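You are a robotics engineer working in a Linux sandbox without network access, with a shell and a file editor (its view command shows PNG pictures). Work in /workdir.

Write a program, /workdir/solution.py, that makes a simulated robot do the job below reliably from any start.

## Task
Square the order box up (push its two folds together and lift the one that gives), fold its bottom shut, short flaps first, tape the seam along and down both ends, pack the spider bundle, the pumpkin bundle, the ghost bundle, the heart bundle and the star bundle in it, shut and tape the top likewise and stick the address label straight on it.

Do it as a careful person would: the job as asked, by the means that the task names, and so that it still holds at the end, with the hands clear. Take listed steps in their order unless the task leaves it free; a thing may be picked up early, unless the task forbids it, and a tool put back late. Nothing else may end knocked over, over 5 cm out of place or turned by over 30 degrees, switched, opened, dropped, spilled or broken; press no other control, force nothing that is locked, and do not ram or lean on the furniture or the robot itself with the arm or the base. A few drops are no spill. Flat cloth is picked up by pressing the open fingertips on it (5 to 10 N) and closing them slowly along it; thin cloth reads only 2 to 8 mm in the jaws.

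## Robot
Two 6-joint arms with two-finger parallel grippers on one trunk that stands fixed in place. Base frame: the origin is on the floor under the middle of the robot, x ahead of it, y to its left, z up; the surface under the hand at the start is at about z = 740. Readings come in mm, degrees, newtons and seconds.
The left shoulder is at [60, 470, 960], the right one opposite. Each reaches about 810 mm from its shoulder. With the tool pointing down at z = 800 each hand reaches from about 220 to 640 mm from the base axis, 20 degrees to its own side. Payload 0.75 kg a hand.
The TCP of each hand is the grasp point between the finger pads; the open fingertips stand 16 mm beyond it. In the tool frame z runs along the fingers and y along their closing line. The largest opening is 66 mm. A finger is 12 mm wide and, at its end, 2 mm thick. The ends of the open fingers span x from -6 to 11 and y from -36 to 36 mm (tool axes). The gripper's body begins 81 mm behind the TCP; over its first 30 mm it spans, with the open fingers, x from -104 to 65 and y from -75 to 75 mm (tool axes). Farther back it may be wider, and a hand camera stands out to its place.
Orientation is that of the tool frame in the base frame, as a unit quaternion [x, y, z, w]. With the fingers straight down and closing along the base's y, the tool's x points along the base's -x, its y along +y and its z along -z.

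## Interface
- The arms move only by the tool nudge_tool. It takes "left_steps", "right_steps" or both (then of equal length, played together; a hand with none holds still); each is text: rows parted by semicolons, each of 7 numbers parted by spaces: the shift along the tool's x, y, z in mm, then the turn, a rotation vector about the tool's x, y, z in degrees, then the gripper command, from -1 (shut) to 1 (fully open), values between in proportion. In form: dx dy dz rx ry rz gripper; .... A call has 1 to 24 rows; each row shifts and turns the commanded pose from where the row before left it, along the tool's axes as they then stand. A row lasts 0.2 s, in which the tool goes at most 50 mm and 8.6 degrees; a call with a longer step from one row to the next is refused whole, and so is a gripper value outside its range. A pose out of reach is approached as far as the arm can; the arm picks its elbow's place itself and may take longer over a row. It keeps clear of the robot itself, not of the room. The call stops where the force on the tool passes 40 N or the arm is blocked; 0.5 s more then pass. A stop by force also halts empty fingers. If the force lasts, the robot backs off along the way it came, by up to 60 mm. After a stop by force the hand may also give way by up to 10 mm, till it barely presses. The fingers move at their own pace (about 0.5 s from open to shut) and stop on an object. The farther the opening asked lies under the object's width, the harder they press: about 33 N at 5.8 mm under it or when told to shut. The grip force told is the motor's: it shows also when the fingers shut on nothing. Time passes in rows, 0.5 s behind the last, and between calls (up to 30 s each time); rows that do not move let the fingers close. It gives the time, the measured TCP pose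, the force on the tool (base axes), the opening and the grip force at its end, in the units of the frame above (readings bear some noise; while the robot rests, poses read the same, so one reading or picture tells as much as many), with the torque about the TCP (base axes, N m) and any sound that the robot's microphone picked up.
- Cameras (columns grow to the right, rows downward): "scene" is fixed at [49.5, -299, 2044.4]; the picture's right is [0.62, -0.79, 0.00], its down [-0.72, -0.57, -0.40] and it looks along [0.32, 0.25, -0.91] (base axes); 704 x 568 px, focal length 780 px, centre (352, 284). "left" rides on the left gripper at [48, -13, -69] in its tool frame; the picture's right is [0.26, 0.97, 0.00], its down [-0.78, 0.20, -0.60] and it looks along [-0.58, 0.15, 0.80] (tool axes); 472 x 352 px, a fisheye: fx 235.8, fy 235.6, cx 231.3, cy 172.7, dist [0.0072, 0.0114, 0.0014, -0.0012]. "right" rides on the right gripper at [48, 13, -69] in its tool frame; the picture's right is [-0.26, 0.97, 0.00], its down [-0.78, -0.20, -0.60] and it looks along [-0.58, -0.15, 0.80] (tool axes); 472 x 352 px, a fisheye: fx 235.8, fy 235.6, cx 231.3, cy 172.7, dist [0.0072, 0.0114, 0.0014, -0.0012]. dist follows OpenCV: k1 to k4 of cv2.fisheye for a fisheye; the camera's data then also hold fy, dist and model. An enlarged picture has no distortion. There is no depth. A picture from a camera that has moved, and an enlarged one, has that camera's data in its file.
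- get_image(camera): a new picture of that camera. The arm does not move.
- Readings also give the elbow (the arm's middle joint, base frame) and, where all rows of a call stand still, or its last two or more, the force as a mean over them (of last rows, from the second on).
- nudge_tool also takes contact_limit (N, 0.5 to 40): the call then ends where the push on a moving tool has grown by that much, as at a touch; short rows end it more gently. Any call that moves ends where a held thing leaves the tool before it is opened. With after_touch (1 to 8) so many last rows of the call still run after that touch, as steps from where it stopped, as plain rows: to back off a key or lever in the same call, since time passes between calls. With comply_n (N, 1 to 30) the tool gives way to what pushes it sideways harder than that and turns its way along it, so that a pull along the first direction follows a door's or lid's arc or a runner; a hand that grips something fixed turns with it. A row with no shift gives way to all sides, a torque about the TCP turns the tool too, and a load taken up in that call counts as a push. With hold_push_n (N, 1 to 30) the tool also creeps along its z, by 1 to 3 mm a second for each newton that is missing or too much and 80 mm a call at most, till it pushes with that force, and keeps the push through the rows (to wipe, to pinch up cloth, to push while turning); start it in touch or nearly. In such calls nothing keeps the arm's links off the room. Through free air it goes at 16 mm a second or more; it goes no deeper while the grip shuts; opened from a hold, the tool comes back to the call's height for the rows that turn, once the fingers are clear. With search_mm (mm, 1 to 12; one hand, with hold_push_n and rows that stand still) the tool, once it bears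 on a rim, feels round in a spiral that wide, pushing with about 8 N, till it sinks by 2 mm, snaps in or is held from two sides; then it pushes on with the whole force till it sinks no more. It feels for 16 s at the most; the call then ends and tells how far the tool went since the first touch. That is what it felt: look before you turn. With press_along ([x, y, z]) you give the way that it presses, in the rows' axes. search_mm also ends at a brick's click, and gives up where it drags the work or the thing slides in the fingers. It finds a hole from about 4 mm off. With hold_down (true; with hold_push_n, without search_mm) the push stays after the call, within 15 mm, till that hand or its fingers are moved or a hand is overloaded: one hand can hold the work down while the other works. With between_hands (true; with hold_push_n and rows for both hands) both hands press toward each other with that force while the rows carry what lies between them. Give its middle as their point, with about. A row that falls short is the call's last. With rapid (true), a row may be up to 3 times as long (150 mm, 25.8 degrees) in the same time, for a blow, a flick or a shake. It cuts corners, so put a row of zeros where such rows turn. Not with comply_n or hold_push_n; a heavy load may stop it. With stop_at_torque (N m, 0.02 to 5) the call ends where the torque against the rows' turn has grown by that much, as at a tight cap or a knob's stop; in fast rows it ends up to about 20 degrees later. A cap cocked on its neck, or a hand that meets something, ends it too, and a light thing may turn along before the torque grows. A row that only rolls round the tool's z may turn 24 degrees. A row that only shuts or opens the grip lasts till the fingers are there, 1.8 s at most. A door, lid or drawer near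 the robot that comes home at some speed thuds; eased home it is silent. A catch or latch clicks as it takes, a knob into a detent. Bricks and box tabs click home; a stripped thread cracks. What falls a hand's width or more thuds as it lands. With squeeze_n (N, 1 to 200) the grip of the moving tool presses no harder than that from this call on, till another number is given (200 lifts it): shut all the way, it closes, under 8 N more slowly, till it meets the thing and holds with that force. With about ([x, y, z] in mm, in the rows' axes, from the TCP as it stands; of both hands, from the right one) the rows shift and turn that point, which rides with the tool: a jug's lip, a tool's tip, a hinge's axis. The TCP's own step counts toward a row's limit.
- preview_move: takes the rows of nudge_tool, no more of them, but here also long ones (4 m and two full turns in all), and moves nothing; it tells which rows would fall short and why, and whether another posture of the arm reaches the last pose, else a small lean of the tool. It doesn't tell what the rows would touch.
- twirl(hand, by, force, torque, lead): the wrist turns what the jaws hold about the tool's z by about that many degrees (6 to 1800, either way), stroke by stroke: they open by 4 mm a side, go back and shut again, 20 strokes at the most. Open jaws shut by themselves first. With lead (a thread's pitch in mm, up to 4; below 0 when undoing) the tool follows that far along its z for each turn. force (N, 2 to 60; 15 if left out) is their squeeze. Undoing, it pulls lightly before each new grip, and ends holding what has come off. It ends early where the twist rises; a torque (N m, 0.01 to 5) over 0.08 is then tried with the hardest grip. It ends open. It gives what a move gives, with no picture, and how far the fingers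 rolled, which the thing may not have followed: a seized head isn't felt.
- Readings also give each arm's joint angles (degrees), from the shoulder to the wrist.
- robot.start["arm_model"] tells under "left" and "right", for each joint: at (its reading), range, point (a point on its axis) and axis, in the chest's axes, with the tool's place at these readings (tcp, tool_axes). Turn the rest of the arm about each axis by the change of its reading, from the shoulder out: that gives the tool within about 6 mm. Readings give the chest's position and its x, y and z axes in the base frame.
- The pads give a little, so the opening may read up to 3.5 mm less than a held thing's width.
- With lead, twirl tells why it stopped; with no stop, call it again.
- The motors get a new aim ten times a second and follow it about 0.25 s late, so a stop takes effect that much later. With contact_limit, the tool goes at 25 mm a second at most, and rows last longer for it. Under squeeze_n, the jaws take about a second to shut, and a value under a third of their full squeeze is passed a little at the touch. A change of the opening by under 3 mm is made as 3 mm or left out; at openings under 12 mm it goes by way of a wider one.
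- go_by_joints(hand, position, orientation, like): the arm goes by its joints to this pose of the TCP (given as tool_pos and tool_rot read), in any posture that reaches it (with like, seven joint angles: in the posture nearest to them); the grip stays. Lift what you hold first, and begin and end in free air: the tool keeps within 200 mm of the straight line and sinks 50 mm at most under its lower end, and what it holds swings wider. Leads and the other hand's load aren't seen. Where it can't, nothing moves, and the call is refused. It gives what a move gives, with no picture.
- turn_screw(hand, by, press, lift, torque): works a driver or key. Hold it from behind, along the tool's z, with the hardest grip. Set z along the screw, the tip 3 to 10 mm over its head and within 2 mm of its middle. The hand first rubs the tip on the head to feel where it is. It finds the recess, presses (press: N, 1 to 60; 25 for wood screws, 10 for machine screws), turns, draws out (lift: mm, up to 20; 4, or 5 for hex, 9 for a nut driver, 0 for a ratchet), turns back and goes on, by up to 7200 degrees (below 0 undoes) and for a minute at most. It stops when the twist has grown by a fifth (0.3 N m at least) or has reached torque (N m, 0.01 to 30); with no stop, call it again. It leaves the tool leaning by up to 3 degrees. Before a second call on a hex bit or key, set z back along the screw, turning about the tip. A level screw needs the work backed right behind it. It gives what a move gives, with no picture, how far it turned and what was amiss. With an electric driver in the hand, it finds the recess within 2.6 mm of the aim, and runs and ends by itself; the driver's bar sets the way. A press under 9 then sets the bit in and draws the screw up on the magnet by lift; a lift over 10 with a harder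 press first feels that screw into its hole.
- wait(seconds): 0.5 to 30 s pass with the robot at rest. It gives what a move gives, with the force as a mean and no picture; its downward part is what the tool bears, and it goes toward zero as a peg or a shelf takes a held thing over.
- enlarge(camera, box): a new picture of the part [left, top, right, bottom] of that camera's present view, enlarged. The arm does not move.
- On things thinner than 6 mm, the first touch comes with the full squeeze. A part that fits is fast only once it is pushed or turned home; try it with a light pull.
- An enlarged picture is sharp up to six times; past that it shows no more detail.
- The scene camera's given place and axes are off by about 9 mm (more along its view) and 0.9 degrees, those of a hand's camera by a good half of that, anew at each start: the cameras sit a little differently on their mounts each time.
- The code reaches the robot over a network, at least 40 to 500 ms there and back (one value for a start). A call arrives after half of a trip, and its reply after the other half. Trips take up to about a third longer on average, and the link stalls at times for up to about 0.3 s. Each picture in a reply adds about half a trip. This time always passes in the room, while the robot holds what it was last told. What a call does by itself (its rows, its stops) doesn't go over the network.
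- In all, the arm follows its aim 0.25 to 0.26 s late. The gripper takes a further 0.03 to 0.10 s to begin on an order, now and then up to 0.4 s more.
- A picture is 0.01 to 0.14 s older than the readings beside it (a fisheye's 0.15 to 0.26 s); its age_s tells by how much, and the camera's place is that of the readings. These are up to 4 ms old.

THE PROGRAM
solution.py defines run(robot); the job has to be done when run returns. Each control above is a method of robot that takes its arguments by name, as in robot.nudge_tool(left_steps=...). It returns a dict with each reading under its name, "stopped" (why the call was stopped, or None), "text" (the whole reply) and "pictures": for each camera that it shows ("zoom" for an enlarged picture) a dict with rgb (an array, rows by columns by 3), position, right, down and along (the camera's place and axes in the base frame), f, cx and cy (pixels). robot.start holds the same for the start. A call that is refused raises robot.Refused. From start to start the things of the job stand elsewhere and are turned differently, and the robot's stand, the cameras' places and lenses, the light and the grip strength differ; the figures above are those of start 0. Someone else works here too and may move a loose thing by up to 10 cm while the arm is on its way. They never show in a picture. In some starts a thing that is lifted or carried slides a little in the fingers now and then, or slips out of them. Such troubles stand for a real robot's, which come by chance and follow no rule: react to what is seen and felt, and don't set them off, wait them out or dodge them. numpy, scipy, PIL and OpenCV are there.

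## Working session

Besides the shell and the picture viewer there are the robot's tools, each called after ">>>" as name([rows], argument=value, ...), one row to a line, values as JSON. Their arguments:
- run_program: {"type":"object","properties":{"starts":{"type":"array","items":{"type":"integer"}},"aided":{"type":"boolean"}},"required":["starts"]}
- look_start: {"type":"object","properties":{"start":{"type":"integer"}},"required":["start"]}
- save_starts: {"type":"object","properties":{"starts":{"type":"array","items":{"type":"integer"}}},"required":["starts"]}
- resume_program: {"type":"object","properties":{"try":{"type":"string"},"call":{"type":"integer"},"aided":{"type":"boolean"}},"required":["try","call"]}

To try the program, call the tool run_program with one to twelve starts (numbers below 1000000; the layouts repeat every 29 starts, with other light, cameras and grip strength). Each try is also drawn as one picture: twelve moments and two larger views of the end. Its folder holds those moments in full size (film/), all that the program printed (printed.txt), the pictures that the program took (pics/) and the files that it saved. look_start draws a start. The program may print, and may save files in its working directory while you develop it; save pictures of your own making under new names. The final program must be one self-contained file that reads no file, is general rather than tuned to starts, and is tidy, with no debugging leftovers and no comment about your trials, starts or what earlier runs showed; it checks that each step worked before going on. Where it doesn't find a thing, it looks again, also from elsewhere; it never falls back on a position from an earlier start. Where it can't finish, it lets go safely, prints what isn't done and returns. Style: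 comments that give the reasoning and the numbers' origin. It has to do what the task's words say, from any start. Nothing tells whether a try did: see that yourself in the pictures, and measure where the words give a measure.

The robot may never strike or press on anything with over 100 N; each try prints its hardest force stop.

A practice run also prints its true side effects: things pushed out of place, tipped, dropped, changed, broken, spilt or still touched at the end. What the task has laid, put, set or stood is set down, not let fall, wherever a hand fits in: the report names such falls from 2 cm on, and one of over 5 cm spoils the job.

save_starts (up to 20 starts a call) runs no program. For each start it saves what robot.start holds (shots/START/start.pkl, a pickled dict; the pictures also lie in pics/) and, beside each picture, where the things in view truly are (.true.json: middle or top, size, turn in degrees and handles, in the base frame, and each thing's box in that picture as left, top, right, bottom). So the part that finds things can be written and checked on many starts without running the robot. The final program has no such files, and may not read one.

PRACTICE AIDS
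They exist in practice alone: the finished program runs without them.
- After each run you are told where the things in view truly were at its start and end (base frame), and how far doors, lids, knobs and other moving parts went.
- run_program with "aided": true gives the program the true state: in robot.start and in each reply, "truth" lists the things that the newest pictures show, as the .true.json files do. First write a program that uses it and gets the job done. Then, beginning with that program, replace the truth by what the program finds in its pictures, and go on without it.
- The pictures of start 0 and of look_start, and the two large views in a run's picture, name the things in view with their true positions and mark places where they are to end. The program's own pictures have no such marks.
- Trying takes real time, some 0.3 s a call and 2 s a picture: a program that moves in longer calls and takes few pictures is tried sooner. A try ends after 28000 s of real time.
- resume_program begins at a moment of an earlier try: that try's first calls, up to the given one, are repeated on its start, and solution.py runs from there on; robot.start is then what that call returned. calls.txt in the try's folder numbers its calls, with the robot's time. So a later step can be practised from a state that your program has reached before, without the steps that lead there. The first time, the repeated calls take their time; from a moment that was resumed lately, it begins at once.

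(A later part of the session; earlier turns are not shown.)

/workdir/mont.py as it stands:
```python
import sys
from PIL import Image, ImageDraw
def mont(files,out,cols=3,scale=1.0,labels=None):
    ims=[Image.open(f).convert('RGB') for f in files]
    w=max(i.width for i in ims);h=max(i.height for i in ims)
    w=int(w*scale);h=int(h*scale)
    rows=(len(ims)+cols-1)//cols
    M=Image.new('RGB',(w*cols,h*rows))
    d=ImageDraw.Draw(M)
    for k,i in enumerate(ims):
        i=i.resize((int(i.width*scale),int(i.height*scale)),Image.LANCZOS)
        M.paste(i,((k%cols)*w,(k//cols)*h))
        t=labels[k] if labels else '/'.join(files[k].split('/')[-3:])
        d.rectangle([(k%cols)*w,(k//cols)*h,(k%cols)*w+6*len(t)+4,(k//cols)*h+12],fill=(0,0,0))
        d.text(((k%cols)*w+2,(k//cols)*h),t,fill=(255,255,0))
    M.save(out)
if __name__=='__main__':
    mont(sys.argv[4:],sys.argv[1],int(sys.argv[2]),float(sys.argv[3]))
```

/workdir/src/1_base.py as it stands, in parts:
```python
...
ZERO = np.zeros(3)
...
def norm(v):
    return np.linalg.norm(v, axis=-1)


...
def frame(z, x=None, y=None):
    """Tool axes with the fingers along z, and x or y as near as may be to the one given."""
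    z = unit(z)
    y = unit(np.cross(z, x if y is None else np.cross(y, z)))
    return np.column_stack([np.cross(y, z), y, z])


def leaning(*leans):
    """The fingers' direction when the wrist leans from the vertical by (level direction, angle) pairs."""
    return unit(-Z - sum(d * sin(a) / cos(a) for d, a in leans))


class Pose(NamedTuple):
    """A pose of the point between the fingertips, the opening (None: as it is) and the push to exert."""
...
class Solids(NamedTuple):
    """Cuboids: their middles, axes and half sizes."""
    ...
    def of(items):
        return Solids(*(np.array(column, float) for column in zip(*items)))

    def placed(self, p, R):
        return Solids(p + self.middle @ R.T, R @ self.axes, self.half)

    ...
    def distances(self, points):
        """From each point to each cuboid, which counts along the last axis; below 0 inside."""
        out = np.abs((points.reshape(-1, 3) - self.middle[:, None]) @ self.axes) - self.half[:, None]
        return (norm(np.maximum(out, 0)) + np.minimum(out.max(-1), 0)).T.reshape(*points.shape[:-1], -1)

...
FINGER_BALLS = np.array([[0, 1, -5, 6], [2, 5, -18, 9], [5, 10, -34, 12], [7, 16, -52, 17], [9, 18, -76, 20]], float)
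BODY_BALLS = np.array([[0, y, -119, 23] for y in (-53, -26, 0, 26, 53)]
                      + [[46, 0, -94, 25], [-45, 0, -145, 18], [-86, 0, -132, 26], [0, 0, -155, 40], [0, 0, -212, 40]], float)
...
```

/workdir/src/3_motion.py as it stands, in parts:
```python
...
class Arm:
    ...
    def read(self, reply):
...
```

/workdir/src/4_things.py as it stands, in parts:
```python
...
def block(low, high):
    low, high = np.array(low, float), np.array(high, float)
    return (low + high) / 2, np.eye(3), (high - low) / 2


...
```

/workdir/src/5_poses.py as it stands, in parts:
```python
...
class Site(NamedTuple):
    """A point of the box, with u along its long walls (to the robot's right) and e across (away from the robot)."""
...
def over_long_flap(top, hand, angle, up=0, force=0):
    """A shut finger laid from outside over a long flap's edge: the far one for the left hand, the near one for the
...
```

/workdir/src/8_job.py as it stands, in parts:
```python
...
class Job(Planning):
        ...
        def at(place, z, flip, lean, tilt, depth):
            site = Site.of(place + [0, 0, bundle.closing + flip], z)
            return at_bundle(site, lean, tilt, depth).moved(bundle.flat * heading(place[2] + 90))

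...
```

```bash
cd /workdir && cp -r src src_078 && head -30 dev/off.py && cat > /tmp/c.py <<'EOF'
exec(open('/workdir/dev/off.py').read())
top=Site(ZERO,X,Y)
def tb(p):
    f=FINGER_BALLS+[0,(p.gap or 0)/2,0,0]; t=np.vstack([f,f*[1,-1,1,1],BODY_BALLS]); return p.p+t[:,:3]@p.R.T,t[:,3]
rail=Solids.of([block((-22,-75,-141),(22,75,-97)), block((-101,-21,-150),(-40,21,-111))])
for lean,du in ((0,0),(8,-1),(12,-2)):
    R=Pose(top.at(du,3,-15),frame(leaning((X,lean)),x=-Y),60)
    a,ra=tb(R)
    for ang in (0,10,20,27,35,42):
        L=over_long_flap(top,'left',ang); b,rb=tb(L)
        d=norm(a[:,None]-b)-ra[:,None]-rb; i,j=np.unravel_index(d.argmin(),d.shape)
        print(lean,ang,'tip',L.p.round(),'balls %.0f (R%d L%d)'%(d.min(),i,j),'solid',(rail.placed(R.p,R.R).distances(b)-rb[:,None]).min(0).round())
EOF
python3 /tmp/c.py
```

```text
"""offline helpers: load the src modules into this namespace"""
import glob, pickle, sys, time
for f in sorted(glob.glob('/workdir/src/*.py')): exec(compile(open(f).read(), f, 'exec'))
np.set_printoptions(precision=1, suppress=True, linewidth=200)
import json
_G=globals()
class _U(pickle.Unpickler):
    def persistent_load(s,n): return _G[n]
def state(f):
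    job=Job.__new__(Job); vars(job).update(_U(open(glob.glob(f)[0],'rb')).load()[0]); return job
def show(plan,gamma=0.7): return (255*np.clip(np.nan_to_num(plan.rgb)/255,0,1)**gamma).astype(np.uint8)
def write(ims,cols,name='v/a.png'):
    h=max(i.shape[0] for i in ims); w=max(i.shape[1] for i in ims); ims=[np.pad(i,((0,h-i.shape[0]),(0,w-i.shape[1]),(0,0))) for i in ims]
    while len(ims)%cols: ims.append(ims[0]*0)
    cv2.imwrite('/workdir/'+name,np.vstack([np.hstack(ims[i:i+cols]) for i in range(0,len(ims),cols)])[...,::-1])
def shot(st):
    S=pickle.load(open(f'/workdir/shots/{st}/start.pkl','rb')); T={}
    for c in ('scene','left','right'): T.update({t['name']:t for t in json.load(open(f'/workdir/shots/{st}/pics/000_{c}.true.json'))['things']})
    class R:
        start=S
        def get_image(s,camera): return dict(S,text='',pictures={camera:S['pictures'][camera]})
    return Job(R()),T
def log(*a): pass
lean_log=log
0 0 tip [-79.  57.  86.] balls 37 (R14 L5) solid [30. 55.]
0 10 tip [-79.  44.  85.] balls 27 (R14 L5) solid [18. 56.]
0 20 tip [-79.  31.  82.] balls 19 (R14 L5) solid [ 6. 57.]
0 27 tip [-79.  23.  78.] balls 15 (R14 L5) solid [ 1. 59.]
0 35 tip [-79.  13.  72.] balls 15 (R14 L5) solid [ 5. 58.]
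0 42 tip [-79.   6.  65.] balls 12 (R4 L5) solid [ 7. 51.]
8 0 tip [-79.  57.  86.] balls 47 (R14 L5) solid [35. 70.]
8 10 tip [-79.  44.  85.] balls 39 (R14 L5) solid [25. 70.]
8 20 tip [-79.  31.  82.] balls 32 (R14 L5) solid [18. 71.]
8 27 tip [-79.  23.  78.] balls 30 (R4 L0) solid [17. 73.]
8 35 tip [-79.  13.  72.] balls 24 (R4 L5) solid [21. 68.]
8 42 tip [-79.   6.  65.] balls 20 (R4 L5) solid [24. 61.]
12 0 tip [-79.  57.  86.] balls 53 (R14 L5) solid [39. 77.]
12 10 tip [-79.  44.  85.] balls 45 (R14 L5) solid [30. 77.]
12 20 tip [-79.  31.  82.] balls 39 (R14 L5) solid [25. 78.]
12 27 tip [-79.  23.  78.] balls 34 (R4 L0) solid [25. 80.]
12 35 tip [-79.  13.  72.] balls 28 (R4 L5) solid [28. 73.]
12 42 tip [-79.   6.  65.] balls 25 (R4 L5) solid [31. 67.]
```

```bash
cd /workdir && ./ls1 078_48 13 '.' 70 210 | grep -v "slide_box\|corners" | sed 's/| true.*//' | head -60; echo; ./ls1 078_53 13 'label' 30 210 | head -14
```

```text
869 ===== 13 stick the label on
869 place choose_labelling [335. -80. -49.] room 16 ease 13
875 fit l+r+s ok 252 0.97 s1 [382.4 -116.3 -41.6] shear 91 [89. 90. 89. 90.] 
883 fit l+r+s ok 279 0.91 s1 [333.9 -81.2 -48.5] shear 91 [87. 90. 89. 90.] 
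885 take_label/look_from r [587 -260 905] err [-0.2 -1.4 -2.8] F [-3 -1 1] w 66
886 label [646.9 -240. -22.5] 0.74
886 label [646.9 -240. -22.5] ([654.0, -234.0, 815.0], None, -113.0, 0)
889 lay_label/take_label r [580 -211 869] err [-2.3 2. -6.1] F [-4 -4 0] w 30
890 lay_label/take_label r [586 -215 814] err [-0.5 -0.2 -1.3] F [-3 -4 2] w 30
891 lay_label/take_label r [614 -226 820] err [0.3 0.7 0.6] F [-4 -4 2] w 30
892 take_label/grip r [614 -223 821] err [0.4 3.1 1.8] F [-11 -4 11] w 1
893 lay_label/take_label r [623 -231 918] err [-0.7 -0.4 -6.9] F [0 0 -3] w 0
894 peek front [398. -26. 787.] yaw -48.0 tilt 90 bt=90 b=91 ft=90 lt=90 l=89 rt=90 r=89
894 label ([659.0, -239.0, 898.0], None, -114.0, 34)
896 lay_label/take_label r [365 -66 944] err [-3.1 -2.2 -1.8] F [1 1 1] w 0
897 label [678.6 -222.3 -23.2] 0.34
897 the label has stayed on its feeder; trying again ['lay_label', 'take_label']
898 again/back_off r [363 -67 943] err [-1.7 -1.1 -1. ] F [-3 0 0] w 0
899 again/back_off r [378 -79 957] err [1. 0.2 -1.2] F [0 0 -2] w 0
900 again/back_off r [378 -80 957] err [1.1 0.1 -0.8] F [0 1 -1] w 0
901 again/back_off l [328 60 894] err [0.3 0.4 0.2] F [0 -1 -2] w 66
902 again/back_off l [329 73 913] err [-0.4 1.1 -1.3] F [4 -3 -1] w 66
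903 again/back_off l [330 74 941] err [0.6 1.9 -0.1] F [0 1 -4] w 66
904 find_box/park l [267 662 1003] err [-3.4 2.5 3.3] F [4 2 1] w 66
905 find_box/park r [271 -658 1002] err [0.8 1.6 2. ] F [3 -2 1] w 66
907 find_box/look_from l [358 122 981] err [-2. 0.5 -1.5] F [-4 2 0] w 66
909 find_box/look_from r [299 -291 977] err [1.6 -2.2 1.1] F [0 0 1] w 66
910 fit s+l+r ok 343 0.97 s0 [334.4 -81.2 -48.4] shear 91 [87. 90. 89. 90.] 
910 found [334.4 -81.2 -48.4] {'lying': False, 'shear': (91.1), 'flaps': ([87. , 90. , 89.1, 90. ]), 'far_flaps': 90}
911 take_label/look_from r [589 -261 903] err [0.5 1.7 -4.9] F [-3 -2 1] w 66
912 label [659. -274.1 -22.5] 0.25
912 label [659. -274.1 -22.5] ([593.0, -236.0, 861.0], None, -105.0, 58)
915 lay_label/take_label r [597 -247 874] err [2.8 0.6 -0.9] F [0 1 1] w 30
916 lay_label/take_label r [601 -248 817] err [2.3 1. 2.5] F [-5 -2 3] w 30
917 take_label/settle r [599 -249 815] err [-0.1 0.6 0.1] F [-4 -2 2] w 30
918 lay_label/take_label r [620 -249 820] err [-6.1 11.2 0.7] F [-19 -1 7] w 30
919 take_label/grip r [630 -269 818] err [4.3 -9. -1.4] F [-3 -2 2] w 0
920 lay_label/take_label r [640 -275 918] err [3.9 -10. -7.1] F [0 1 -3] w 0
921 peek front [398. -26. 787.] yaw -48.0 tilt 90 bt=90 b=91 ft=90 lt=90 l=89 rt=90 r=89
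921 label ([608.0, -229.0, 788.0], None, -92.0, 124)
924 lay_label/take_label r [372 -73 942] err [3.2 -8.5 -3.9] F [2 0 1] w 0
925 label [697.7 -309.6 -8.2] 0.29
925 the label has stayed on its feeder; trying again ['lay_label', 'take_label']
926 again/back_off r [373 -74 939] err [1.4 -1.7 -2.9] F [0 0 1] w 0
927 again/back_off r [386 -88 952] err [1.9 -1.8 -3.8] F [0 0 -3] w 0
928 again/back_off r [386 -88 953] err [2.2 -1.5 -3.4] F [0 0 -3] w 0
929 again/back_off l [358 121 980] err [0. -0. -0.1] F [-2 1 1] w 66
930 again/back_off l [367 134 992] err [-0.2 -0.6 -3.6] F [0 0 -2] w 66
931 again/back_off l [367 134 993] err [0.2 -0.5 -2.4] F [1 -1 -3] w 66
932 find_box/park l [269 661 1002] err [-0.9 0.7 1.7] F [4 2 1] w 66
933 find_box/park r [271 -660 1000] err [1. -0.1 0.2] F [2 -2 1] w 66
935 find_box/look_from l [357 120 979] err [-2.7 -1.9 -3.2] F [-4 2 -1] w 66
937 find_box/look_from r [298 -291 976] err [0.5 -2.8 -0.5] F [0 0 2] w 66
938 fit s+l+r ok 347 0.95 s0 [334.4 -81.1 -48.4] shear 91 [87. 90. 90. 90.] 
938 found [334.4 -81.1 -48.4] {'lying': False, 'shear': (91.1), 'flaps': ([87.4, 90. , 89.5, 90. ]), 'far_flaps': 90}
939 take_label/look_from r [601 -296 909] err [0.9 0.9 0.8] F [-5 -2 1] w 66
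940 label [648.7 -271.8 -22.5] 0.22
940 label [648.7 -271.8 -22.5] ([608.0, -229.0, 788.0], None, -92.0, 124)
943 lay_label/take_label r [581 -242 871] err [-2.7 3.2 -4.5] F [1 0 1] w 30
944 lay_label/take_label r [589 -245 816] err [0.4 1.8 1.1] F [-3 -3 3] w 30

745 ===== 13 stick the label on
745 place choose_labelling [395. -110. -49.] room 20 ease 0
761 take_label/look_from r [536 -333 911] err [-1.2 0.3 -1. ] F [-4 -2 0] w 66
762 label [594.9 -335.2 12.8] 0.74
762 label [594.9 -335.2 12.8] ([590.0, -340.0, 815.0], None, -78.0, 0)
765 lay_label/take_label r [523 -353 872] err [-3.1 -2.1 -3.1] F [0 0 1] w 30
766 lay_label/take_label r [532 -349 817] err [0.5 0.7 1.8] F [-3 0 3] w 30
767 take_label/settle r [532 -350 814] err [0.4 -0.2 -0.6] F [-2 -1 2] w 30
768 lay_label/take_label r [559 -343 818] err [-0.7 0.5 -1.3] F [-3 -1 2] w 30
769 take_label/grip r [561 -343 822] err [1.6 0.6 3. ] F [-12 -2 11] w 0
770 lay_label/take_label r [572 -342 922] err [1.7 -1.2 -2.7] F [1 0 -3] w 0
771 label ([596.0, -340.0, 903.0], None, -77.0, 35)
774 lay_label/take_label r [423 -98 941] err [-5.4 -3.2 -5.7] F [0 0 2] w 0
775 label [549.6 -310.5 0. ] 0.17
```

```bash
cd /workdir && for s in 29 33 53; do grep -E "^[0-9]+ label" runs/078_start$s/log.txt | cut -c1-150; done; python3 mont.py v/a.png 4 0.72 $(./pc 078_48 886 897) $(./pc 078_53 778 779 780 782) $(./pc 078_29 820 822)
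```

```text
793 label [ 652.8 -267.8    0. ] 0.74
793 label [ 652.8 -267.8    0. ] ([652.0, -268.0, 815.0], None, -90.0, 0)
801 label ([656.0, -269.0, 898.0], None, -90.0, 35)
805 label [ 693.6 -239.6    0. ] 0.20
812 label ([402.0, -57.0, 884.0], None, 35.0, 36)
830 label [415.7 -59.7 128.6] 0.79
830 label [415.7 -59.7 128.6] [388.4 -85.4 -52.1] ([414.0, -60.0, 835.0], None, 38.0, 0) front [447. -38. 787.] yaw -52.0 tilt 90 
778 label [ 640.2 -309.    30. ] 0.73
778 label [ 640.2 -309.    30. ] ([647.0, -310.0, 815.0], None, -60.0, 0)
786 label ([649.0, -308.0, 899.0], None, -60.0, 35)
789 label [ 726.5 -373.9   45. ] 0.19
796 label ([410.0, -59.0, 883.0], None, 35.0, 35)
814 label [420.6 -74.3 128.1] 0.88
814 label [420.6 -74.3 128.1] [391.  -96.3 -52.6] ([430.0, -75.0, 835.0], None, 38.0, 0) front [461. -49. 787.] yaw -53.0 tilt 90 
762 label [ 594.9 -335.2   12.8] 0.74
762 label [ 594.9 -335.2   12.8] ([590.0, -340.0, 815.0], None, -78.0, 0)
771 label ([596.0, -340.0, 903.0], None, -77.0, 35)
775 label [ 549.6 -310.5    0. ] 0.17
782 label ([411.0, -78.0, 886.0], None, 42.0, 36)
801 label [410.3 -72.4 137.2] 0.85
801 label [410.3 -72.4 137.2] [383.5 -99.8 -44.3] ([409.0, -75.0, 835.0], None, 47.0, 0) front [436. -46. 787.] yaw -45.0 tilt 90 
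```

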